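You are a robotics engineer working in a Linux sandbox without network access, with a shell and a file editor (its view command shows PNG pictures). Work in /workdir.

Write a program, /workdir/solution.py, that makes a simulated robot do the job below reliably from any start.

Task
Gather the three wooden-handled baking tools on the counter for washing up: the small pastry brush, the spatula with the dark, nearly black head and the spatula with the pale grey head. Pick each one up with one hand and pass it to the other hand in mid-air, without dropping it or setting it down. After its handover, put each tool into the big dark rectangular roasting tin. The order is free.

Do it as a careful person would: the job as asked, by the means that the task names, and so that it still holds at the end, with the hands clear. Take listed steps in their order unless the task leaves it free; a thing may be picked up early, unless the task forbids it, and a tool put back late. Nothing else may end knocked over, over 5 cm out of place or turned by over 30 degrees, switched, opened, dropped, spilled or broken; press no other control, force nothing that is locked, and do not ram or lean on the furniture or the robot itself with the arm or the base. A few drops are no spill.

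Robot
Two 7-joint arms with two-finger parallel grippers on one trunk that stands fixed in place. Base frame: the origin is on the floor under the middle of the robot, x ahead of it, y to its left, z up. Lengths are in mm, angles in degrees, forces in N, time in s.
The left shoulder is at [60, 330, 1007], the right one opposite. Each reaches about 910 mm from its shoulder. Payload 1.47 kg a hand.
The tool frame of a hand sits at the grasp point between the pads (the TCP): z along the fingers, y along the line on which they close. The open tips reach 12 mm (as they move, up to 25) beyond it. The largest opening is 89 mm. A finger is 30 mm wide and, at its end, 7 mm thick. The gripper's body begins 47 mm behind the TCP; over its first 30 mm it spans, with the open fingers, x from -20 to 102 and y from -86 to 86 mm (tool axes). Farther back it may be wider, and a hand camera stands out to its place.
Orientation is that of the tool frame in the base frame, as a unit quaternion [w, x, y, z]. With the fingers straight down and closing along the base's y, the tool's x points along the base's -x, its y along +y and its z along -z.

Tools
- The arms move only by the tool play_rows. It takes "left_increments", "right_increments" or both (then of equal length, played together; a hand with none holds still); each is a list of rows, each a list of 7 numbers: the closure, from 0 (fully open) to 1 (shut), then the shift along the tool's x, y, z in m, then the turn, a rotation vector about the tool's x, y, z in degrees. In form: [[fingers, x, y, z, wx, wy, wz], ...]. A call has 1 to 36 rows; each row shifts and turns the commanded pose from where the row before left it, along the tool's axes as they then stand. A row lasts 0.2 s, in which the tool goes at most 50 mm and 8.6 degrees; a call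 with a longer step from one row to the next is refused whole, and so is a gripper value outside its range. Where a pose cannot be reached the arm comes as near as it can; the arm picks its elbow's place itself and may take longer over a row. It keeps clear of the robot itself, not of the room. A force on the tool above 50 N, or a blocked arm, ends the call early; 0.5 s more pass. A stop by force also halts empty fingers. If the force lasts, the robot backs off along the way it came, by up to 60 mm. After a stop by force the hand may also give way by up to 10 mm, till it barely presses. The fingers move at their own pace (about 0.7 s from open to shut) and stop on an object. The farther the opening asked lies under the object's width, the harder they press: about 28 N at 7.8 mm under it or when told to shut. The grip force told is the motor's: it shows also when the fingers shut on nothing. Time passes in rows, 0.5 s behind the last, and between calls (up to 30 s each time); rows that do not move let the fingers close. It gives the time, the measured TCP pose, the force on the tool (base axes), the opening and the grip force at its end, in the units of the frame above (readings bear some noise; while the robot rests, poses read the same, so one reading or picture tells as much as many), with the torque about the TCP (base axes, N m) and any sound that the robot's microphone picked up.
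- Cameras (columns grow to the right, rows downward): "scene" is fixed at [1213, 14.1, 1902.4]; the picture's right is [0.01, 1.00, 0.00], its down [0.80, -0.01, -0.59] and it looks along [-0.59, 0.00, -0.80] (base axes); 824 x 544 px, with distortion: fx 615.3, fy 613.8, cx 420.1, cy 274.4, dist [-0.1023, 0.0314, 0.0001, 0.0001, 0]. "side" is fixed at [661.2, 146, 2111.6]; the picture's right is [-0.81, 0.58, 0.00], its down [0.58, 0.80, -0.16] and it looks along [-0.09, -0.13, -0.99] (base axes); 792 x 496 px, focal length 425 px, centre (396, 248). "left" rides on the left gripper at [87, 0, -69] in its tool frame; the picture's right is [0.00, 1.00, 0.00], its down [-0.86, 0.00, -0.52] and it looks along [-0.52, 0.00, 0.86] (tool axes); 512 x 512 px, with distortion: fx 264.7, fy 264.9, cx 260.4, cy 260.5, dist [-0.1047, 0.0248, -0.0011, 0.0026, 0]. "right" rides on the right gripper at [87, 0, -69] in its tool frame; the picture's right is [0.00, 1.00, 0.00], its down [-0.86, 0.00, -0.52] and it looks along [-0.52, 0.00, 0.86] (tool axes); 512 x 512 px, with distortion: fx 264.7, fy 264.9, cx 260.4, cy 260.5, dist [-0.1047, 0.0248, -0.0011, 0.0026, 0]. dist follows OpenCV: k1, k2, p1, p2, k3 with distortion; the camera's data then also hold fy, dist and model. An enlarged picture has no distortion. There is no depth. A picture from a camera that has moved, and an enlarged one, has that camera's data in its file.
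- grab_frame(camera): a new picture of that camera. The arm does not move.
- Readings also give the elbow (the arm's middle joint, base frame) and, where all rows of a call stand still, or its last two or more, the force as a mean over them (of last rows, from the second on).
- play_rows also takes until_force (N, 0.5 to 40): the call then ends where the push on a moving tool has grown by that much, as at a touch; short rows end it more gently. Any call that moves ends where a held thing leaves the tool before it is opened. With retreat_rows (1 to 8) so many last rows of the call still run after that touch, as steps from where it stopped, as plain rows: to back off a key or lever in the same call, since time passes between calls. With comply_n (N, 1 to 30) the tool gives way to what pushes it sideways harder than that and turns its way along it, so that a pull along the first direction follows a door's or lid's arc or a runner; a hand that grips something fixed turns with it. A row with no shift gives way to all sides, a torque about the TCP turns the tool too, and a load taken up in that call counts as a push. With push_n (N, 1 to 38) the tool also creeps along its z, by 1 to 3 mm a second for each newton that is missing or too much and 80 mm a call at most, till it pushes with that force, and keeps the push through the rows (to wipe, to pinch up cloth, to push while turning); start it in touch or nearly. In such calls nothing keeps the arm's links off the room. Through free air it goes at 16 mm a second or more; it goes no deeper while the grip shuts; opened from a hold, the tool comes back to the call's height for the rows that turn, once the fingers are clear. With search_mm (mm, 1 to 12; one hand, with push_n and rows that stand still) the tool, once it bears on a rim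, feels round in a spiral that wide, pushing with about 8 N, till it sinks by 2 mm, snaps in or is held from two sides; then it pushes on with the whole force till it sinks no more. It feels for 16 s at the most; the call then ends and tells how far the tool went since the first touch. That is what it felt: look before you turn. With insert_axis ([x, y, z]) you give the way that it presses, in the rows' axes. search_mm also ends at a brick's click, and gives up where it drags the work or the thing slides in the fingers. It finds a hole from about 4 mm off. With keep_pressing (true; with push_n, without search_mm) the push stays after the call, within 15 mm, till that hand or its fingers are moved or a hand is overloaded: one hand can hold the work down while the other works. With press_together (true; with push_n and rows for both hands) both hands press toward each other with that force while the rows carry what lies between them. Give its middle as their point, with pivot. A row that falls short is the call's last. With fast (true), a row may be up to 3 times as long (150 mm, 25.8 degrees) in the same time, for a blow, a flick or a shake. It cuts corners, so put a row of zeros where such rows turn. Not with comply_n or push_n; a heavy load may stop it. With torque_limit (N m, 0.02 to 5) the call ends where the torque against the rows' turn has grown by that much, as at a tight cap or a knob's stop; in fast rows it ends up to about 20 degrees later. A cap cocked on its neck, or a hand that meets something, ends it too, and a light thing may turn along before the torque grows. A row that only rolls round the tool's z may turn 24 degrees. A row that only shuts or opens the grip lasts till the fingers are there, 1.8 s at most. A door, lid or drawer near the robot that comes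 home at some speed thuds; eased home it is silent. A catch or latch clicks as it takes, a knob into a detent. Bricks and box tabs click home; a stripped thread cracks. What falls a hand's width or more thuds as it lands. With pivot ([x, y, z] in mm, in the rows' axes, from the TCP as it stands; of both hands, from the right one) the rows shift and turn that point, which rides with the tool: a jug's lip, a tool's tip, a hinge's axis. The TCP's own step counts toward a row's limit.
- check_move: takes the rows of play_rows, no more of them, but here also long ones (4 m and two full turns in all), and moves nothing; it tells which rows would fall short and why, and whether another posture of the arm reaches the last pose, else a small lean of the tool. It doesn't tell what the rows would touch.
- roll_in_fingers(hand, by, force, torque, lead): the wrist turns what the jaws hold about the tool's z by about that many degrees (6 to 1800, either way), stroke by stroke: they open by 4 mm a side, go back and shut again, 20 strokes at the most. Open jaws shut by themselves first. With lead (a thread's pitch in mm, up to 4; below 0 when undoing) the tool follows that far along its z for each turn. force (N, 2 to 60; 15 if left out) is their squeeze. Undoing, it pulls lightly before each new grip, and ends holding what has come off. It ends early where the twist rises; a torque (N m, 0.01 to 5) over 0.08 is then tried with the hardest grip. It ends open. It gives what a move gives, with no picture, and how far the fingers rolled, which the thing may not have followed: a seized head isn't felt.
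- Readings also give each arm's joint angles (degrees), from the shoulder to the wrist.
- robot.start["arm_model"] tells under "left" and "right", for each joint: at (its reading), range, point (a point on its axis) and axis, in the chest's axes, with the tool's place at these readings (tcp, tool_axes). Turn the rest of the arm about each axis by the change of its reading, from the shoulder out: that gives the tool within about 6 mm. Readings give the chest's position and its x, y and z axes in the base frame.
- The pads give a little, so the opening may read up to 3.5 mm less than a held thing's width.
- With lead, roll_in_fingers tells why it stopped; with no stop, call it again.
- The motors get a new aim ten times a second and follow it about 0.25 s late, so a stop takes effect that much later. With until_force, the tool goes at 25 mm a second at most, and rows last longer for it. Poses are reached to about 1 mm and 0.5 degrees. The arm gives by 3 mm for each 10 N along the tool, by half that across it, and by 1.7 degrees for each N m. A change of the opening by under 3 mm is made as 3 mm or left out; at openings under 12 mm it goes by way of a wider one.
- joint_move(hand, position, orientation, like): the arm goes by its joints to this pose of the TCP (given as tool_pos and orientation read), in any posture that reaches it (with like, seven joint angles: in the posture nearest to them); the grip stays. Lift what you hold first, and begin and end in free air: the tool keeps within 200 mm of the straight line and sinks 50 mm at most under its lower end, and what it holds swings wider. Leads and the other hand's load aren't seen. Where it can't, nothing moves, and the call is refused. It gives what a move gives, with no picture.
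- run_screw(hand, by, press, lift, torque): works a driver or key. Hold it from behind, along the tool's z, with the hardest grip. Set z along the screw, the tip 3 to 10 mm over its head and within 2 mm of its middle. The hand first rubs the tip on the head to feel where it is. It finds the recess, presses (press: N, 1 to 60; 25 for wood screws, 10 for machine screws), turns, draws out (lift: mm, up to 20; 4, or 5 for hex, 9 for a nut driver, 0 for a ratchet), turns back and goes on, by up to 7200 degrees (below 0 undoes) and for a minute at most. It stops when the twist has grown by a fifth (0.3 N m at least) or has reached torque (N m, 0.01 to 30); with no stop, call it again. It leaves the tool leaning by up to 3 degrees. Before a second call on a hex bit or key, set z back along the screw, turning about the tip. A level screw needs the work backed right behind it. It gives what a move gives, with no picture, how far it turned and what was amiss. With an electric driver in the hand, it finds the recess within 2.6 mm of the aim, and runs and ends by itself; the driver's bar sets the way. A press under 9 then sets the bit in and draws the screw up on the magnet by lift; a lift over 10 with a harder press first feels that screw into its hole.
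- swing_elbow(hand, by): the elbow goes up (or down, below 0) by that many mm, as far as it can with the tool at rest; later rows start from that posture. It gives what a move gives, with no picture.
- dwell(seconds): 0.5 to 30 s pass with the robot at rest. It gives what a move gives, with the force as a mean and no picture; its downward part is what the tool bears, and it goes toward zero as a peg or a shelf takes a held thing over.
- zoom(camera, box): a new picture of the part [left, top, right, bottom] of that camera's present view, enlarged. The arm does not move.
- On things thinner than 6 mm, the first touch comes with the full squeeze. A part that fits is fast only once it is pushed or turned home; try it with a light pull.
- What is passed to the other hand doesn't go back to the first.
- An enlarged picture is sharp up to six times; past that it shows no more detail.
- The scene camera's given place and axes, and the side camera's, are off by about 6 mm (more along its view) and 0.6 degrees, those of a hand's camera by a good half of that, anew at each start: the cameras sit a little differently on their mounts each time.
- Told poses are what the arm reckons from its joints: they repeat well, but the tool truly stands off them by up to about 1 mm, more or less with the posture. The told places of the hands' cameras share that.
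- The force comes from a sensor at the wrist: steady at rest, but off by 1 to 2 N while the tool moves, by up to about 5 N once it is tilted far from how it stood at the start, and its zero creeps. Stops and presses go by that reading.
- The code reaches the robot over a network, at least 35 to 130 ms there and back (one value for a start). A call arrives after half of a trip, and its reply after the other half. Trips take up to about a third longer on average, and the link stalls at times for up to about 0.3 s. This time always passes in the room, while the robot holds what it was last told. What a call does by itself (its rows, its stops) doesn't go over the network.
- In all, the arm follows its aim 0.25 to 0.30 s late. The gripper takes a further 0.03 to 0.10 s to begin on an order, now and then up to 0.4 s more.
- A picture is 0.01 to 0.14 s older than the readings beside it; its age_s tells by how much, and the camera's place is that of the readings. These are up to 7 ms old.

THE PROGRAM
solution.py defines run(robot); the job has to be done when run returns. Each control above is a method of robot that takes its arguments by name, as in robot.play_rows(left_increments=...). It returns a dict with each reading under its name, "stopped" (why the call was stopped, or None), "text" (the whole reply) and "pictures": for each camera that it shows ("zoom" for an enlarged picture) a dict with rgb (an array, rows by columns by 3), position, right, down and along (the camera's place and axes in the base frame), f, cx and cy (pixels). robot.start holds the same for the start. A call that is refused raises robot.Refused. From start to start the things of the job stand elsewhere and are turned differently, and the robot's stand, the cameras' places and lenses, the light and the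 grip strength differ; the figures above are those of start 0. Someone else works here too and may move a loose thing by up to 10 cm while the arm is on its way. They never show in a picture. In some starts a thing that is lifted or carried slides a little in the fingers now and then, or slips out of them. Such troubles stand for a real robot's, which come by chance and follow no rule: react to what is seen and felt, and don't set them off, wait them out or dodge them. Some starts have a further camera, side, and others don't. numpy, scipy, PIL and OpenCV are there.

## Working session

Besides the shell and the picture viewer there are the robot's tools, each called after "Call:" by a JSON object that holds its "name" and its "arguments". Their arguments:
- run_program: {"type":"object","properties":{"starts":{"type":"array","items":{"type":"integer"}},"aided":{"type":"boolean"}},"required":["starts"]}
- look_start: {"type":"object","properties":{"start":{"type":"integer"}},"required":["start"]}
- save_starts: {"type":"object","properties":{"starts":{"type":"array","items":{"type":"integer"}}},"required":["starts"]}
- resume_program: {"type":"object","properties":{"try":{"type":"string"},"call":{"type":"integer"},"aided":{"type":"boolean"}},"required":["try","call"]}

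Start 0 reads:
t: 0.0
left_tool_pos: [330.7, 210.4, 1235.6]
left_orientation: [-0.001, 0.0, 1.0, 0.0]
left_ft_force: [0.0, 0.0, 0.0]
left_ft_torque: [0.0, 0.0, 0.0]
left_gripper_width: 88.8
left_gripper_force: 0.0
left_joint angles: [79.1, -32.7, -30.3, 94.5, -17.3, 113.6, -134.1]
left_elbow: [62.9, 453.0, 1278.0]
right_tool_pos: [308.5, -86.2, 1251.3]
right_orientation: [-0.001, 0.0, 1.0, 0.0]
right_ft_force: [0.0, 0.0, 0.0]
right_ft_torque: [0.0, 0.0, 0.0]
right_gripper_width: 88.8
right_gripper_force: 0.1
right_joint angles: [39.7, -14.0, 3.6, 83.1, 0.9, 111.0, -136.5]
right_elbow: [42.0, -339.9, 1304.0]
chest position: [0.0, -0.1, 1007.1]
chest axes: [[1.0, -0.0004, 0.0], [0.0004, 1.0, 0.0], [0.0, 0.0, 1.0]]
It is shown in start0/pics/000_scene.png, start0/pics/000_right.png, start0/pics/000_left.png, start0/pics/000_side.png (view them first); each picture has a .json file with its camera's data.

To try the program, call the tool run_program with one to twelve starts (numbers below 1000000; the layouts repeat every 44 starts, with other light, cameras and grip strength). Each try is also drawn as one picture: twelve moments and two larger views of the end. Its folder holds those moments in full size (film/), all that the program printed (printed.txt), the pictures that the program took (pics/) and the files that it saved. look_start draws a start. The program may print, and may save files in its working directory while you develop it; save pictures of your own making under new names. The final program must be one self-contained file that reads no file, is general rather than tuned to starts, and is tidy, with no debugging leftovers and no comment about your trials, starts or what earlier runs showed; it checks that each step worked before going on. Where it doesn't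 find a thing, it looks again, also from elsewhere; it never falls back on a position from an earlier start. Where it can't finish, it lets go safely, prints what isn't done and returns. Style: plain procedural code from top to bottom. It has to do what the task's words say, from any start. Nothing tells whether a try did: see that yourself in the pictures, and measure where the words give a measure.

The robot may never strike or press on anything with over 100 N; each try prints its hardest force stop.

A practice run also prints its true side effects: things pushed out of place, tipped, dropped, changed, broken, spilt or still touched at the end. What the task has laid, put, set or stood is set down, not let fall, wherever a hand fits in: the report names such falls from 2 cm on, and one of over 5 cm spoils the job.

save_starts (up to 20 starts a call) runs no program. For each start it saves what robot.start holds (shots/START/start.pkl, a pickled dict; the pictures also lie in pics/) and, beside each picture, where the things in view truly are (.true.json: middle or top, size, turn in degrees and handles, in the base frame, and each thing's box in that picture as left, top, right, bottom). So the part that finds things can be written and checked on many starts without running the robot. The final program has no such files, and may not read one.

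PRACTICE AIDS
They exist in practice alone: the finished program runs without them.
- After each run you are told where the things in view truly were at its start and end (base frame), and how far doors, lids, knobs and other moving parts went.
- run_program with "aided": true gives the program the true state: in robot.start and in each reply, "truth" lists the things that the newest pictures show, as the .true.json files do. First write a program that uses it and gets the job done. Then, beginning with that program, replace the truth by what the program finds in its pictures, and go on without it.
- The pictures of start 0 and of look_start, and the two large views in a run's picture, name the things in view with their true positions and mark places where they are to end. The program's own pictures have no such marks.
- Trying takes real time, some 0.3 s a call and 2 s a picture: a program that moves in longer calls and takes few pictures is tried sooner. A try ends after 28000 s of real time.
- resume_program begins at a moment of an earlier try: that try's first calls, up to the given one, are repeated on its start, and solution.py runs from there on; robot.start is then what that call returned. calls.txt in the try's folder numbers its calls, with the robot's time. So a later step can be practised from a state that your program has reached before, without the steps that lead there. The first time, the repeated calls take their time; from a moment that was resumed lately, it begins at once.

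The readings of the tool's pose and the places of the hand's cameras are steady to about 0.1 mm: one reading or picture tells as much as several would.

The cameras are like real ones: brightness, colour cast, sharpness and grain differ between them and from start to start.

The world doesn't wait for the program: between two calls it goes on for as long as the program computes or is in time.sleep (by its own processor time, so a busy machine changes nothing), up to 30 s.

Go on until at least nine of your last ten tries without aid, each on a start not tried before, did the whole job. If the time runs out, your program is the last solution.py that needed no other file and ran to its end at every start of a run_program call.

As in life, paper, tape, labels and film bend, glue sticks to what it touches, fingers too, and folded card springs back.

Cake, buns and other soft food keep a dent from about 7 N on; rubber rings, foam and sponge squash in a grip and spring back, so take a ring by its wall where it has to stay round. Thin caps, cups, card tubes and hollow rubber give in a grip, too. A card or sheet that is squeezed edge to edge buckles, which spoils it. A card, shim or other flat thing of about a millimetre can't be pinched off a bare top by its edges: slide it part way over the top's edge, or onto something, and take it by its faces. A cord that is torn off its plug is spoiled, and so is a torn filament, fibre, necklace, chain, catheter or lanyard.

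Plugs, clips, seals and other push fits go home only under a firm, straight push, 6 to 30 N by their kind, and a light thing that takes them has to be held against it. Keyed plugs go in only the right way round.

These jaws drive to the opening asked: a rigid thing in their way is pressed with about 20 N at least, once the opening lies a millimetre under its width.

```bash
cd /workdir; ls -laR . | head -50; for f in start0/pics/*.json; do echo $f; cat $f; echo; done; python3 -V; nproc; free -g; pip list 2>/dev/null
```

```text
.:
total 16
drwxr-xr-x  4 agent agent 4096 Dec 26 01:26 .
drwxr-xr-x 22 root  root  4096 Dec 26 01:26 ..
drwxr-xr-x  2 agent agent 4096 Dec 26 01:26 pics
drwxr-xr-x  3 agent agent 4096 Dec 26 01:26 start0

./pics:
total 8
drwxr-xr-x 2 agent agent 4096 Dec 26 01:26 .
drwxr-xr-x 4 agent agent 4096 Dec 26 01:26 ..

./start0:
total 12
drwxr-xr-x 3 agent agent 4096 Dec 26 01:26 .
drwxr-xr-x 4 agent agent 4096 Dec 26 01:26 ..
drwxr-xr-x 2 agent agent 4096 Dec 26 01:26 pics

./start0/pics:
total 2136
drwxr-xr-x 2 agent agent   4096 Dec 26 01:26 .
drwxr-xr-x 3 agent agent   4096 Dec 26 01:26 ..
-rw-r--r-- 1 agent agent    273 Jan  1  1970 000_left.json
-rw-r--r-- 1 agent agent 413305 Jan  1  1970 000_left.png
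-rw-r--r-- 1 agent agent    270 Jan  1  1970 000_right.json
-rw-r--r-- 1 agent agent 329057 Jan  1  1970 000_right.png
-rw-r--r-- 1 agent agent    268 Jan  1  1970 000_scene.json
-rw-r--r-- 1 agent agent 691990 Jan  1  1970 000_scene.png
-rw-r--r-- 1 agent agent    195 Jan  1  1970 000_side.json
-rw-r--r-- 1 agent agent 722661 Jan  1  1970 000_side.png
start0/pics/000_left.json
{"position": [243.5, 209.8, 1304.2], "right": [0.0004, 1.0, 0.0001], "down": [0.8568, -0.0003, 0.5157], "along": [0.5157, -0.0001, -0.8568], "f": 264.7, "cx": 260.4, "cy": 260.5, "fy": 264.9, "dist": [-0.1047, 0.0248, -0.0011, 0.0026, 0], "model": "radial", "age_s": 0.029}
start0/pics/000_right.json
{"position": [221.9, -85.6, 1321.3], "right": [0.0009, 1.0, -0.0015], "down": [0.8567, 0.0, 0.5158], "along": [0.5158, -0.0018, -0.8567], "f": 264.7, "cx": 260.4, "cy": 260.5, "fy": 264.9, "dist": [-0.1047, 0.0248, -0.0011, 0.0026, 0], "model": "radial", "age_s": 0.023}
start0/pics/000_scene.json
{"position": [1213.0, 14.1, 1902.4], "right": [0.0067, 1.0, 0.0], "down": [0.804, -0.0054, -0.5945], "along": [-0.5945, 0.004, -0.8041], "f": 615.3, "cx": 420.1, "cy": 274.4, "fy": 613.8, "dist": [-0.1023, 0.0314, 0.0001, 0.0001, 0], "model": "radial", "age_s": 0.029}
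start0/pics/000_side.json
{"position": [661.2, 146.0, 2111.6], "right": [-0.8116, 0.5843, 0.0], "down": [0.5768, 0.8012, -0.1592], "along": [-0.093, -0.1292, -0.9873], "f": 424.7, "cx": 396.0, "cy": 248.0, "age_s": 0.035}
Python 3.13.15
2
               total        used        free      shared  buff/cache   available
Mem:               3           0           3           0           0           3
Swap:              0           0           0
```

View /workdir/start0/pics/000_scene.png

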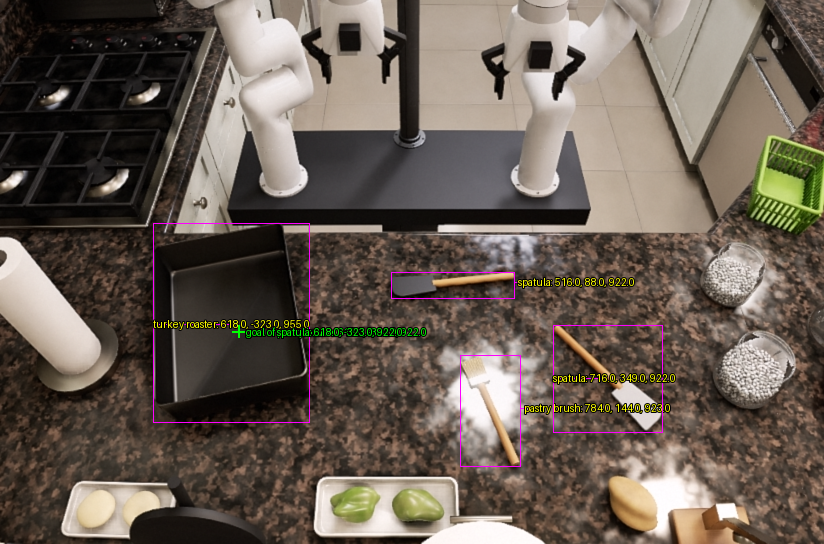

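View /workdir/start0/pics/000_side.png

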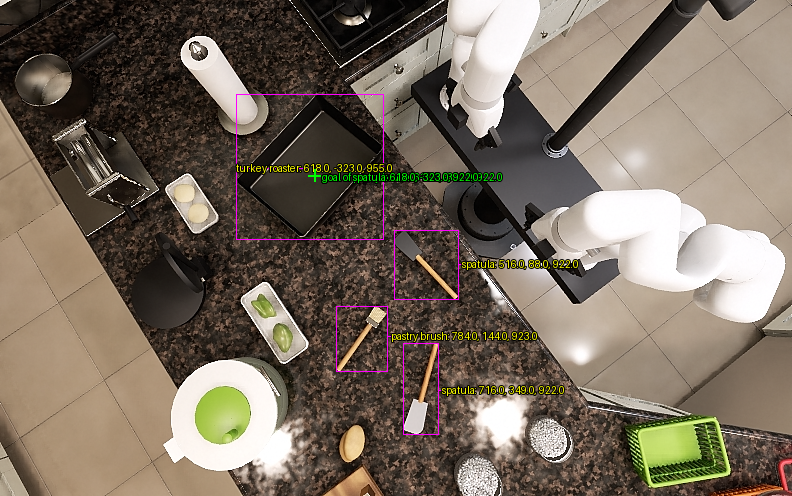

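View /workdir/start0/pics/000_left.png

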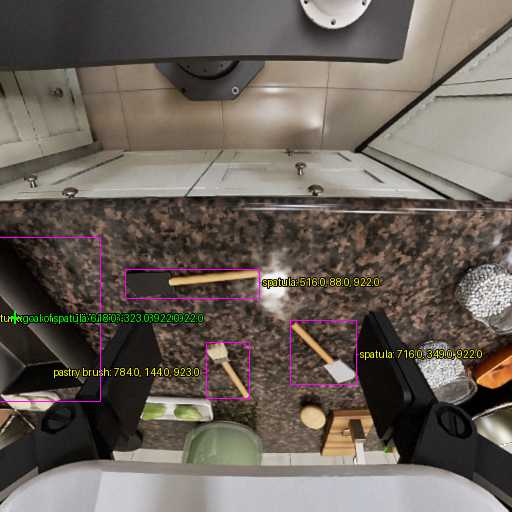

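View /workdir/start0/pics/000_right.png

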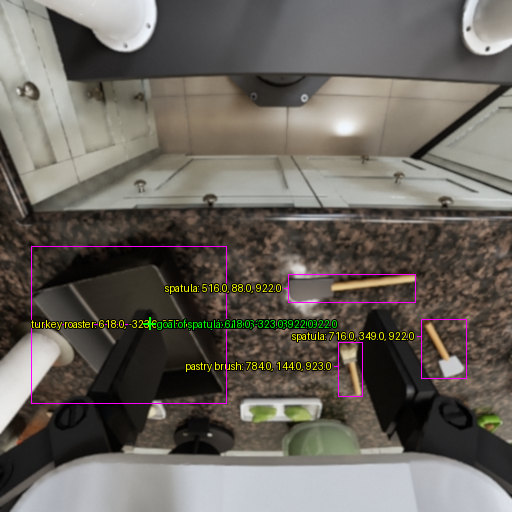

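Call:
{"name": "save_starts", "arguments": {"starts": [0,1,2,3,4,5,6,7,8,9,10,11,12,13,14,15,16,17,18,19]}}

```text
shots/0: start.pkl, pics/000_scene.true.json, pics/000_right.true.json, pics/000_left.true.json, pics/000_side.true.json
shots/1: start.pkl, pics/000_scene.true.json, pics/000_right.true.json, pics/000_left.true.json, pics/000_side.true.json
shots/2: start.pkl, pics/000_scene.true.json, pics/000_right.true.json, pics/000_left.true.json, pics/000_side.true.json
shots/3: start.pkl, pics/000_scene.true.json, pics/000_right.true.json, pics/000_left.true.json, pics/000_side.true.json
shots/4: start.pkl, pics/000_scene.true.json, pics/000_right.true.json, pics/000_left.true.json, pics/000_side.true.json
shots/5: start.pkl, pics/000_scene.true.json, pics/000_right.true.json, pics/000_left.true.json, pics/000_side.true.json
shots/6: start.pkl, pics/000_scene.true.json, pics/000_right.true.json, pics/000_left.true.json, pics/000_side.true.json
shots/7: start.pkl, pics/000_scene.true.json, pics/000_right.true.json, pics/000_left.true.json, pics/000_side.true.json
shots/8: start.pkl, pics/000_scene.true.json, pics/000_right.true.json, pics/000_left.true.json, pics/000_side.true.json
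shots/9: start.pkl, pics/000_scene.true.json, pics/000_right.true.json, pics/000_left.true.json, pics/000_side.true.json
shots/10: start.pkl, pics/000_scene.true.json, pics/000_right.true.json, pics/000_left.true.json, pics/000_side.true.json
shots/11: start.pkl, pics/000_scene.true.json, pics/000_right.true.json, pics/000_left.true.json, pics/000_side.true.json
shots/12: start.pkl, pics/000_scene.true.json, pics/000_right.true.json, pics/000_left.true.json, pics/000_side.true.json
shots/13: start.pkl, pics/000_scene.true.json, pics/000_right.true.json, pics/000_left.true.json, pics/000_side.true.json
shots/14: start.pkl, pics/000_scene.true.json, pics/000_right.true.json, pics/000_left.true.json, pics/000_side.true.json
shots/15: start.pkl, pics/000_scene.true.json, pics/000_right.true.json, pics/000_left.true.json, pics/000_side.true.json
shots/16: start.pkl, pics/000_scene.true.json, pics/000_right.true.json, pics/000_left.true.json, pics/000_side.true.json
shots/17: start.pkl, pics/000_scene.true.json, pics/000_right.true.json, pics/000_left.true.json, pics/000_side.true.json
shots/18: start.pkl, pics/000_scene.true.json, pics/000_right.true.json, pics/000_left.true.json, pics/000_side.true.json
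shots/19: start.pkl, pics/000_scene.true.json, pics/000_right.true.json, pics/000_left.true.json, pics/000_side.true.json
```

```bash
cd /workdir; ls -R shots/0; cat shots/0/pics/000_scene.true.json; echo; python3 -c "
import pickle,numpy as np
s=pickle.load(open('shots/0/start.pkl','rb'))
for k,v in s.items():
    if k=='pictures':
        for c,p in v.items(): print(c,{a:(b.shape if a=='rgb' else b) for a,b in p.items()})
    else: print(k,':',v)
import cv2,scipy,PIL; print(cv2.__version__,scipy.__version__,np.__version__)
"; python3 -c "import matplotlib" ; python3 -c "import sklearn"; python3 -c "import torch"; which gcc g++ cc
```

```text
shots/0:
pics
start.pkl

shots/0/pics:
000_left.json
000_left.png
000_left.true.json
000_right.json
000_right.png
000_right.true.json
000_scene.json
000_scene.png
000_scene.true.json
000_side.json
000_side.png
000_side.true.json
{"time_s": 0.0, "things": [{"name": "pastry brush", "centre": [784.0, 144.0, 923.0], "size": [200.0, 38.0, 16.0], "yaw": -161.0, "tilt": 0, "foot_top_z": [914.0, 931.0], "box": [460, 355, 520, 466]}, {"name": "turkey roaster", "centre": [618.0, -323.0, 955.0], "size": [340.0, 250.0, 80.0], "yaw": 14.0, "tilt": 0, "foot_top_z": [915.0, 995.0], "box": [153, 223, 309, 422]}, {"name": "spatula", "centre": [516.0, 88.0, 922.0], "size": [240.0, 52.0, 14.0], "yaw": -83.0, "tilt": 6, "foot_top_z": [912.0, 932.0], "box": [391, 272, 514, 298]}, {"name": "spatula", "centre": [716.0, 349.0, 922.0], "size": [240.0, 52.0, 14.0], "yaw": 38.0, "tilt": 6, "foot_top_z": [912.0, 932.0], "box": [553, 325, 662, 432]}]}
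stopped : None
text : t: 0.0
left_tool_pos: [330.7, 210.4, 1235.6]
left_orientation: [-0.001, 0.0, 1.0, 0.0]
left_ft_force: [0.0, 0.0, 0.0]
left_ft_torque: [0.0, 0.0, 0.0]
left_gripper_width: 88.8
left_gripper_force: 0.0
left_joint angles: [79.1, -32.7, -30.3, 94.5, -17.3, 113.6, -134.1]
left_elbow: [62.9, 453.0, 1278.0]
right_tool_pos: [308.5, -86.2, 1251.3]
right_orientation: [-0.001, 0.0, 1.0, 0.0]
right_ft_force: [0.0, 0.0, 0.0]
right_ft_torque: [0.0, 0.0, 0.0]
right_gripper_width: 88.8
right_gripper_force: 0.1
right_joint angles: [39.7, -14.0, 3.6, 83.1, 0.9, 111.0, -136.5]
right_elbow: [42.0, -339.9, 1304.0]
chest position: [0.0, -0.1, 1007.1]
chest axes: [[1.0, -0.0004, 0.0], [0.0004, 1.0, 0.0], [0.0, 0.0, 1.0]]
t : 0.0
left_tool_pos : [330.7, 210.4, 1235.6]
left_orientation : [-0.001, 0.0, 1.0, 0.0]
left_ft_force : [0.0, 0.0, 0.0]
left_ft_torque : [0.0, 0.0, 0.0]
left_gripper_width : 88.8
left_gripper_force : 0.0
left_joint angles : [79.1, -32.7, -30.3, 94.5, -17.3, 113.6, -134.1]
left_elbow : [62.9, 453.0, 1278.0]
right_tool_pos : [308.5, -86.2, 1251.3]
right_orientation : [-0.001, 0.0, 1.0, 0.0]
right_ft_force : [0.0, 0.0, 0.0]
right_ft_torque : [0.0, 0.0, 0.0]
right_gripper_width : 88.8
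right_gripper_force : 0.1
right_joint angles : [39.7, -14.0, 3.6, 83.1, 0.9, 111.0, -136.5]
right_elbow : [42.0, -339.9, 1304.0]
chest position : [0.0, -0.1, 1007.1]
chest axes : [[1.0, -0.0004, 0.0], [0.0004, 1.0, 0.0], [0.0, 0.0, 1.0]]
scene {'position': array([1213. ,   14.1, 1902.4]), 'right': array([0.0067, 1.    , 0.    ]), 'down': array([ 0.804 , -0.0054, -0.5945]), 'along': array([-0.5945,  0.004 , -0.8041]), 'f': 615.3, 'cx': 420.1, 'cy': 274.4, 'fy': 613.8, 'dist': array([-1.023e-01,  3.140e-02,  1.000e-04,  1.000e-04,  0.000e+00]), 'model': 'radial', 'age_s': 0.029, 'rgb': (544, 824, 3)}
right {'position': array([ 221.9,  -85.6, 1321.3]), 'right': array([ 9.0e-04,  1.0e+00, -1.5e-03]), 'down': array([0.8567, 0.    , 0.5158]), 'along': array([ 0.5158, -0.0018, -0.8567]), 'f': 264.7, 'cx': 260.4, 'cy': 260.5, 'fy': 264.9, 'dist': array([-0.1047,  0.0248, -0.0011,  0.0026,  0.    ]), 'model': 'radial', 'age_s': 0.023, 'rgb': (512, 512, 3)}
left {'position': array([ 243.5,  209.8, 1304.2]), 'right': array([4.e-04, 1.e+00, 1.e-04]), 'down': array([ 8.568e-01, -3.000e-04,  5.157e-01]), 'along': array([ 5.157e-01, -1.000e-04, -8.568e-01]), 'f': 264.7, 'cx': 260.4, 'cy': 260.5, 'fy': 264.9, 'dist': array([-0.1047,  0.0248, -0.0011,  0.0026,  0.    ]), 'model': 'radial', 'age_s': 0.029, 'rgb': (512, 512, 3)}
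side {'position': array([ 661.2,  146. , 2111.6]), 'right': array([-0.8116,  0.5843,  0.    ]), 'down': array([ 0.5768,  0.8012, -0.1592]), 'along': array([-0.093 , -0.1292, -0.9873]), 'f': 424.7, 'cx': 396.0, 'cy': 248.0, 'age_s': 0.035, 'rgb': (496, 792, 3)}
arm_model : {'left': {'at': [79.12, -32.71, -30.27, 94.52, -17.26, 113.6, -134.09], 'range': [[-175.0, 175.0], [-116.0, 118.0], [-175.0, 175.0], [-3.0, 181.0], [-175.0, 175.0], [-95.0, 178.0], [-175.0, 175.0]], 'point': [[60.0, 330.0, 0.0], [60.0, 330.0, 0.0], [30.1, 485.5, 246.5], [63.3, 453.0, 271.0], [277.9, 264.8, 475.5], [277.9, 264.8, 475.5], [330.7, 210.3, 378.4]], 'axis': [[0.0, 0.0, -1.0], [0.982, 0.1887, 0.0], [0.102, -0.5307, -0.8414], [0.768, 0.5796, -0.2724], [-0.6383, 0.6583, -0.399], [0.7181, 0.696, -0.0004], [0.0013, -0.0007, 1.0]], 'slides': [False, False, False, False, False, False, False], 'tcp': [330.5, 210.4, 228.6], 'tool_axes': [[-1.0, -0.0002, 0.0013], [-0.0002, 1.0, 0.0007], [-0.0013, 0.0007, -1.0]]}, 'right': {'at': [39.65, -13.99, 3.59, 83.06, 0.94, 110.98, -136.5], 'range': [[-175.0, 175.0], [-116.0, 118.0], [-175.0, 175.0], [-3.0, 181.0], [-175.0, 175.0], [-95.0, 178.0], [-175.0, 175.0]], 'point': [[60.0, -330.0, 0.0], [60.0, -330.0, 0.0], [5.5, -375.2, 284.3], [42.5, -340.2, 297.0], [253.8, -138.2, 491.5], [253.8, -138.2, 491.5], [308.8, -86.0, 394.4]], 'axis': [[0.0, 0.0, 1.0], [-0.6381, 0.7699, 0.0], [-0.1861, -0.1543, 0.9703], [-0.6837, 0.7296, -0.0151], [0.678, 0.6427, 0.3567], [-0.688, 0.7257, 0.0003], [-0.0012, -0.0008, -1.0]], 'slides': [False, False, False, False, False, False, False], 'tcp': [308.7, -86.1, 244.6], 'tool_axes': [[-1.0, 0.0004, 0.0012], [0.0004, 1.0, -0.0008], [-0.0012, -0.0008, -1.0]]}}
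4.12.0 1.16.1 2.3.5Traceback (most recent call last):
  File "<string>", line 1, in <module>
    import matplotlib
ModuleNotFoundError: No module named 'matplotlib'
Traceback (most recent call last):
  File "<string>", line 1, in <module>
    import sklearn
ModuleNotFoundError: No module named 'sklearn'
Traceback (most recent call last):
  File "<string>", line 1, in <module>
    import torch
ModuleNotFoundError: No module named 'torch'
which: no gcc in (/usr/local/sbin:/usr/local/bin:/usr/sbin:/usr/bin:/sbin:/bin)
which: no g++ in (/usr/local/sbin:/usr/local/bin:/usr/sbin:/usr/bin:/sbin:/bin)
which: no cc in (/usr/local/sbin:/usr/local/bin:/usr/sbin:/usr/bin:/sbin:/bin)
```

```bash
cd /workdir; mkdir -p dev viz; cat > dev/overview.py <<'E'
import pickle,json,numpy as np,cv2,sys,os
ids=[int(a) for a in sys.argv[1:]]
for i in ids:
    s=pickle.load(open(f'shots/{i}/start.pkl','rb'))
    print(i,list(s['pictures']), 'chest',s['chest position'],s['chest axes'][0],'L',s['left_tool_pos'],'R',s['right_tool_pos'],'cam',s['pictures']['scene']['position'],s['pictures']['scene']['along'],s['pictures']['scene']['f'],s['pictures']['scene']['rgb'].shape, 'sh',s['arm_model']['left']['point'][0],s['arm_model']['right']['point'][0])
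    for t in json.load(open(f'shots/{i}/pics/000_scene.true.json'))['things']:
        print('    ',t['name'],t['centre'],t['size'],t['yaw'],t['tilt'],t['foot_top_z'])
for k in range(0,len(ids),4):
    ims=[]
    for i in ids[k:k+4]:
        s=pickle.load(open(f'shots/{i}/start.pkl','rb'))
        im=cv2.resize(s['pictures']['scene']['rgb'],(824,544)).copy()
        cv2.putText(im,str(i),(10,30),0,1,(255,255,0),2)
        ims.append(im)
    while len(ims)<4: ims.append(ims[0]*0)
    cv2.imwrite(f'viz/ov_{ids[k]}.png',np.vstack([np.hstack(ims[:2]),np.hstack(ims[2:])])[:,:,::-1])
E
python3 dev/overview.py $(seq 0 19)
```

```text
0 ['scene', 'right', 'left', 'side'] chest [0.0, -0.1, 1007.1] [1.0, -0.0004, 0.0] L [330.7, 210.4, 1235.6] R [308.5, -86.2, 1251.3] cam [1213.    14.1 1902.4] [-0.5945  0.004  -0.8041] 615.3 (544, 824, 3) sh [60.0, 330.0, 0.0] [60.0, -330.0, 0.0]
     pastry brush [784.0, 144.0, 923.0] [200.0, 38.0, 16.0] -161.0 0 [914.0, 931.0]
     turkey roaster [618.0, -323.0, 955.0] [340.0, 250.0, 80.0] 14.0 0 [915.0, 995.0]
     spatula [516.0, 88.0, 922.0] [240.0, 52.0, 14.0] -83.0 6 [912.0, 932.0]
     spatula [716.0, 349.0, 922.0] [240.0, 52.0, 14.0] 38.0 6 [912.0, 932.0]
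1 ['scene', 'right', 'left', 'side'] chest [-0.0, -0.1, 1006.9] [1.0, 0.0, 0.0] L [328.2, 214.5, 1263.9] R [383.5, -77.6, 1215.0] cam [ 888.5  732.2 1653. ] [-0.4182 -0.6196 -0.6642] 481.7 (544, 824, 3) sh [60.0, 330.0, 0.0] [60.0, -330.0, 0.0]
     pastry brush [645.0, -20.0, 923.0] [200.0, 38.0, 16.0] -90.0 0 [914.0, 931.0]
     turkey roaster [675.0, -264.0, 955.0] [340.0, 250.0, 80.0] 178.0 0 [915.0, 995.0]
     spatula [655.0, 187.0, 922.0] [240.0, 52.0, 14.0] 19.0 6 [912.0, 932.0]
     spatula [518.0, 444.0, 922.0] [240.0, 52.0, 14.0] 173.0 7 [912.0, 932.0]
2 ['scene', 'right', 'left', 'side'] chest [0.1, -0.1, 1007.0] [1.0, -0.0004, 0.0] L [326.3, 216.1, 1263.3] R [311.7, -74.4, 1282.5] cam [1107.1  303.8 1707.8] [-0.6604 -0.2938 -0.691 ] 569.2 (544, 824, 3) sh [60.0, 330.0, 0.0] [60.0, -330.0, 0.0]
     pastry brush [611.0, 192.0, 923.0] [200.0, 38.0, 16.0] 5.0 0 [914.0, 931.0]
     turkey roaster [600.0, -297.0, 955.0] [340.0, 250.0, 80.0] 2.0 0 [915.0, 995.0]
     spatula [422.0, 156.0, 922.0] [240.0, 52.0, 14.0] -76.0 6 [912.0, 932.0]
     spatula [443.0, 367.0, 922.0] [240.0, 52.0, 14.0] 7.0 6 [912.0, 932.0]
3 ['scene', 'right', 'left', 'side'] chest [-0.0, -0.1, 1007.1] [1.0, 0.0, 0.0] L [374.0, 116.2, 1236.5] R [294.7, -126.2, 1309.2] cam [1402.5  100.6 1706.8] [-0.723  -0.1531 -0.6737] 479.3 (544, 824, 3) sh [60.0, 330.0, 0.0] [60.0, -330.0, 0.0]
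     pastry brush [752.0, -121.0, 923.0] [200.0, 38.0, 16.0] -6.0 0 [914.0, 931.0]
     turkey roaster [700.0, -302.0, 955.0] [340.0, 250.0, 80.0] -180.0 0 [915.0, 995.0]
     spatula [511.0, 122.0, 922.0] [240.0, 52.0, 14.0] -96.0 6 [912.0, 932.0]
     spatula [881.0, 189.0, 922.0] [240.0, 52.0, 14.0] -21.0 6 [912.0, 932.0]
4 ['scene', 'right', 'left', 'side'] chest [0.0, 0.1, 1006.9] [1.0, -0.0004, 0.0] L [222.4, 231.1, 1283.4] R [317.3, -44.6, 1264.4] cam [1343.6 -279.8 2137.5] [-0.5994  0.2864 -0.7474] 674.1 (544, 824, 3) sh [60.0, 330.0, 0.0] [60.0, -330.0, 0.0]
     pastry brush [800.0, 116.0, 923.0] [200.0, 38.0, 16.0] 94.0 0 [914.0, 931.0]
     turkey roaster [530.0, -148.0, 955.0] [340.0, 250.0, 80.0] 135.0 0 [915.0, 995.0]
     spatula [509.0, 367.0, 922.0] [240.0, 52.0, 14.0] 146.0 6 [912.0, 932.0]
     spatula [734.0, 439.0, 922.0] [240.0, 52.0, 14.0] 104.0 6 [912.0, 932.0]
5 ['scene', 'right', 'left', 'side'] chest [-0.0, -0.1, 1006.9] [1.0, -0.0004, 0.0] L [304.0, 100.3, 1277.6] R [331.4, -208.7, 1233.6] cam [1096.4 -135.9 1891.3] [-0.5709  0.0182 -0.8208] 619.4 (544, 824, 3) sh [60.0, 330.0, 0.0] [60.0, -330.0, 0.0]
     pastry brush [720.0, -111.0, 923.0] [200.0, 38.0, 16.0] -126.0 0 [914.0, 931.0]
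     turkey roaster [547.0, -383.0, 955.0] [340.0, 250.0, 80.0] -10.0 0 [915.0, 995.0]
     spatula [467.0, 70.0, 922.0] [240.0, 52.0, 14.0] -93.0 6 [912.0, 932.0]
     spatula [701.0, 129.0, 922.0] [240.0, 52.0, 14.0] -40.0 6 [912.0, 932.0]
6 ['scene', 'right', 'left', 'side'] chest [-0.0, -0.0, 1007.0] [1.0, -0.0004, 0.0] L [303.1, 105.3, 1259.1] R [280.7, -154.8, 1280.4] cam [1151.1 -317.  1867.9] [-0.5727  0.2074 -0.7931] 560.3 (544, 824, 3) sh [60.0, 330.0, 0.0] [60.0, -330.0, 0.0]
     pastry brush [754.0, -170.0, 923.0] [200.0, 38.0, 16.0] -13.0 0 [914.0, 931.0]
     turkey roaster [700.0, -389.0, 955.0] [340.0, 250.0, 80.0] 180.0 0 [915.0, 995.0]
     spatula [537.0, 30.0, 922.0] [240.0, 52.0, 14.0] -69.0 6 [912.0, 932.0]
     spatula [763.0, 138.0, 922.0] [240.0, 52.0, 14.0] -17.0 6 [912.0, 932.0]
7 ['scene', 'right', 'left', 'side'] chest [0.2, -0.0, 1007.2] [1.0, -0.0004, 0.0] L [336.9, 200.3, 1250.0] R [290.8, -134.0, 1302.8] cam [1236.2    4.4 1775. ] [-0.7209 -0.003  -0.693 ] 632.5 (544, 824, 3) sh [60.0, 330.0, 0.0] [60.0, -330.0, 0.0]
     pastry brush [711.0, -39.0, 923.0] [200.0, 38.0, 16.0] 116.0 0 [914.0, 931.0]
     turkey roaster [564.0, -375.0, 955.0] [340.0, 250.0, 80.0] 178.0 0 [915.0, 995.0]
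     spatula [451.0, 71.0, 922.0] [240.0, 52.0, 14.0] 71.0 6 [912.0, 932.0]
     spatula [525.0, 373.0, 922.0] [240.0, 52.0, 14.0] 111.0 6 [912.0, 932.0]
8 ['scene', 'right', 'left', 'side'] chest [-0.2, -0.0, 1007.0] [1.0, 0.0, 0.0] L [299.6, 112.8, 1260.1] R [308.9, -85.9, 1242.3] cam [1342.3 -186.8 1733.4] [-0.7578  0.223  -0.6132] 659.7 (544, 824, 3) sh [60.0, 330.0, 0.0] [60.0, -330.0, 0.0]
     pastry brush [562.0, -81.0, 923.0] [200.0, 38.0, 16.0] 179.0 0 [914.0, 931.0]
     turkey roaster [510.0, -306.0, 955.0] [340.0, 250.0, 80.0] -177.0 0 [915.0, 995.0]
     spatula [666.0, 131.0, 922.0] [240.0, 52.0, 14.0] -62.0 6 [912.0, 932.0]
     spatula [746.0, 380.0, 922.0] [240.0, 52.0, 14.0] 174.0 6 [912.0, 932.0]
9 ['scene', 'right', 'left', 'side'] chest [-0.1, -0.1, 1007.1] [1.0, -0.0004, 0.0] L [346.1, 182.3, 1232.7] R [377.7, -103.1, 1186.2] cam [ 973.1  490.6 1962.2] [-0.295  -0.3549 -0.8871] 430.5 (544, 824, 3) sh [60.0, 330.0, 0.0] [60.0, -330.0, 0.0]
     pastry brush [783.0, 64.0, 923.0] [200.0, 38.0, 16.0] 125.0 0 [914.0, 931.0]
     turkey roaster [750.0, -260.0, 955.0] [340.0, 250.0, 80.0] 180.0 0 [915.0, 995.0]
     spatula [491.0, 94.0, 922.0] [240.0, 52.0, 14.0] 76.0 6 [912.0, 932.0]
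     spatula [800.0, 435.0, 922.0] [240.0, 52.0, 14.0] 172.0 6 [912.0, 932.0]
10 ['scene', 'right', 'left', 'side'] chest [0.1, 0.2, 1006.9] [1.0, -0.0004, 0.0] L [286.3, 144.2, 1275.7] R [313.0, -68.1, 1281.4] cam [1185.1  381.4 1620.4] [-0.654  -0.3737 -0.6577] 487.9 (544, 824, 3) sh [60.0, 330.0, 0.0] [60.0, -330.0, 0.0]
     pastry brush [795.0, 153.0, 923.0] [200.0, 38.0, 16.0] 160.0 0 [914.0, 931.0]
     turkey roaster [619.0, -237.0, 955.0] [340.0, 250.0, 80.0] -98.0 0 [915.0, 995.0]
     spatula [652.0, 160.0, 922.0] [240.0, 52.0, 14.0] -90.0 6 [912.0, 932.0]
     spatula [516.0, 201.0, 922.0] [240.0, 52.0, 14.0] 126.0 6 [912.0, 932.0]
11 ['scene', 'right', 'left', 'side'] chest [-0.2, 0.1, 1007.1] [1.0, -0.0004, 0.0] L [299.4, 113.7, 1262.6] R [346.8, -182.5, 1256.9] cam [ 870.   443.3 1696.7] [-0.4367 -0.5226 -0.7322] 472.0 (544, 824, 3) sh [60.0, 330.0, 0.0] [60.0, -330.0, 0.0]
     pastry brush [743.0, -43.0, 923.0] [200.0, 38.0, 16.0] 168.0 0 [914.0, 931.0]
     turkey roaster [584.0, -364.0, 955.0] [340.0, 250.0, 80.0] 173.0 0 [915.0, 995.0]
     spatula [455.0, 95.0, 922.0] [240.0, 52.0, 14.0] 84.0 6 [912.0, 932.0]
     spatula [695.0, 102.0, 922.0] [240.0, 52.0, 14.0] -3.0 6 [912.0, 932.0]
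12 ['scene', 'right', 'left', 'side'] chest [-0.1, 0.0, 1007.2] [1.0, -0.0004, 0.0] L [304.1, 100.8, 1270.3] R [283.7, -148.6, 1288.3] cam [ 994.1  414.9 1748.4] [-0.5685 -0.4206 -0.707 ] 550.9 (544, 824, 3) sh [60.0, 330.0, 0.0] [60.0, -330.0, 0.0]
     pastry brush [479.0, -96.0, 923.0] [200.0, 38.0, 16.0] 122.0 0 [914.0, 931.0]
     turkey roaster [583.0, -378.0, 955.0] [340.0, 250.0, 80.0] 7.0 0 [915.0, 995.0]
     spatula [604.0, 73.0, 922.0] [240.0, 52.0, 14.0] -163.0 6 [912.0, 932.0]
     spatula [439.0, 274.0, 922.0] [240.0, 52.0, 14.0] 95.0 6 [912.0, 932.0]
13 ['scene', 'right', 'left', 'side'] chest [-0.0, -0.1, 1007.0] [1.0, -0.0004, 0.0] L [360.3, 153.8, 1217.2] R [370.6, -126.0, 1228.6] cam [1048.4 -424.2 1804.2] [-0.5605  0.3625 -0.7446] 674.1 (544, 824, 3) sh [60.0, 330.0, 0.0] [60.0, -330.0, 0.0]
     pastry brush [720.0, 155.0, 923.0] [200.0, 38.0, 16.0] 69.0 0 [914.0, 931.0]
     turkey roaster [550.0, -320.0, 955.0] [340.0, 250.0, 80.0] -5.0 0 [915.0, 995.0]
     spatula [459.0, 47.0, 922.0] [240.0, 52.0, 14.0] 131.0 6 [912.0, 932.0]
     spatula [609.0, 135.0, 922.0] [240.0, 52.0, 14.0] -96.0 6 [912.0, 932.0]
14 ['scene', 'right', 'left', 'side'] chest [-0.0, 0.2, 1007.0] [1.0, -0.0004, 0.0] L [321.5, 223.4, 1207.7] R [367.1, -133.9, 1238.0] cam [1184.1  217.5 1853. ] [-0.5809 -0.1942 -0.7905] 521.3 (544, 824, 3) sh [60.0, 330.0, 0.0] [60.0, -330.0, 0.0]
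     pastry brush [771.0, -3.0, 923.0] [200.0, 38.0, 16.0] 123.0 0 [914.0, 931.0]
     turkey roaster [605.0, -300.0, 955.0] [340.0, 250.0, 80.0] -175.0 0 [915.0, 995.0]
     spatula [520.0, 245.0, 922.0] [240.0, 52.0, 14.0] -59.0 6 [912.0, 932.0]
     spatula [722.0, 323.0, 922.0] [240.0, 52.0, 14.0] 49.0 6 [912.0, 932.0]
15 ['scene', 'right', 'left', 'side'] chest [-0.0, 0.1, 1006.9] [1.0, -0.0004, 0.0] L [368.6, 130.0, 1222.5] R [306.2, -94.3, 1251.0] cam [1031.1  457.1 1841.3] [-0.431  -0.4188 -0.7993] 459.9 (544, 824, 3) sh [60.0, 330.0, 0.0] [60.0, -330.0, 0.0]
     pastry brush [604.0, -65.0, 923.0] [200.0, 38.0, 16.0] -32.0 0 [914.0, 931.0]
     turkey roaster [681.0, -374.0, 955.0] [340.0, 250.0, 80.0] 92.0 0 [915.0, 995.0]
     spatula [518.0, 165.0, 922.0] [240.0, 52.0, 14.0] -97.0 6 [912.0, 932.0]
     spatula [706.0, 303.0, 922.0] [240.0, 52.0, 14.0] 104.0 6 [912.0, 932.0]
16 ['scene', 'right', 'left', 'side'] chest [-0.0, 0.1, 1007.0] [1.0, -0.0004, 0.0] L [356.5, 161.7, 1250.7] R [367.9, -134.2, 1230.7] cam [1024.6  809.1 1621.3] [-0.415  -0.659  -0.6273] 449.4 (544, 824, 3) sh [60.0, 330.0, 0.0] [60.0, -330.0, 0.0]
     pastry brush [696.0, 9.0, 923.0] [200.0, 38.0, 16.0] -79.0 0 [914.0, 931.0]
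     turkey roaster [622.0, -286.0, 955.0] [340.0, 250.0, 80.0] -18.0 0 [915.0, 995.0]
     spatula [543.0, 131.0, 922.0] [240.0, 52.0, 14.0] -80.0 6 [912.0, 932.0]
     spatula [740.0, 405.0, 922.0] [240.0, 52.0, 14.0] 59.0 6 [912.0, 932.0]
17 ['scene', 'right', 'left', 'side'] chest [0.0, -0.0, 1006.9] [1.0, -0.0004, 0.0] L [374.5, 114.9, 1185.4] R [289.7, -136.7, 1307.3] cam [ 798.8  583.2 1686.9] [-0.3418 -0.613  -0.7123] 488.6 (544, 824, 3) sh [60.0, 330.0, 0.0] [60.0, -330.0, 0.0]
     pastry brush [457.0, -47.0, 923.0] [200.0, 38.0, 16.0] -102.0 0 [914.0, 931.0]
     turkey roaster [638.0, -310.0, 955.0] [340.0, 250.0, 80.0] 180.0 0 [915.0, 995.0]
     spatula [485.0, 246.0, 922.0] [240.0, 52.0, 14.0] -50.0 6 [912.0, 932.0]
     spatula [718.0, 87.0, 922.0] [240.0, 52.0, 14.0] -103.0 6 [912.0, 932.0]
18 ['scene', 'right', 'left', 'side'] chest [-0.0, -0.0, 1007.1] [1.0, -0.0004, 0.0] L [304.9, 246.1, 1249.8] R [375.2, -112.4, 1217.9] cam [ 879.8  646.7 1785.7] [-0.3641 -0.5303 -0.7656] 484.7 (544, 824, 3) sh [60.0, 330.0, 0.0] [60.0, -330.0, 0.0]
     pastry brush [676.0, 112.0, 923.0] [200.0, 38.0, 16.0] 72.0 0 [914.0, 931.0]
     turkey roaster [727.0, -238.0, 955.0] [340.0, 250.0, 80.0] 85.0 0 [915.0, 995.0]
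     spatula [512.0, 125.0, 922.0] [240.0, 52.0, 14.0] 83.0 6 [912.0, 932.0]
     spatula [511.0, 397.0, 922.0] [240.0, 52.0, 14.0] 53.0 6 [912.0, 932.0]
19 ['scene', 'right', 'left', 'side'] chest [-0.1, 0.1, 1006.8] [1.0, -0.0004, 0.0] L [352.0, 172.0, 1264.3] R [351.9, -172.0, 1246.6] cam [1004.9 -577.3 1834.4] [-0.4563  0.4741 -0.753 ] 539.4 (544, 824, 3) sh [60.0, 330.0, 0.0] [60.0, -330.0, 0.0]
     pastry brush [555.0, -116.0, 923.0] [200.0, 38.0, 16.0] 3.0 0 [914.0, 931.0]
     turkey roaster [713.0, -371.0, 955.0] [340.0, 250.0, 80.0] 95.0 0 [915.0, 995.0]
     spatula [524.0, 96.0, 922.0] [240.0, 52.0, 14.0] 98.0 6 [912.0, 932.0]
     spatula [539.0, 400.0, 922.0] [240.0, 52.0, 14.0] 173.0 6 [912.0, 932.0]
```

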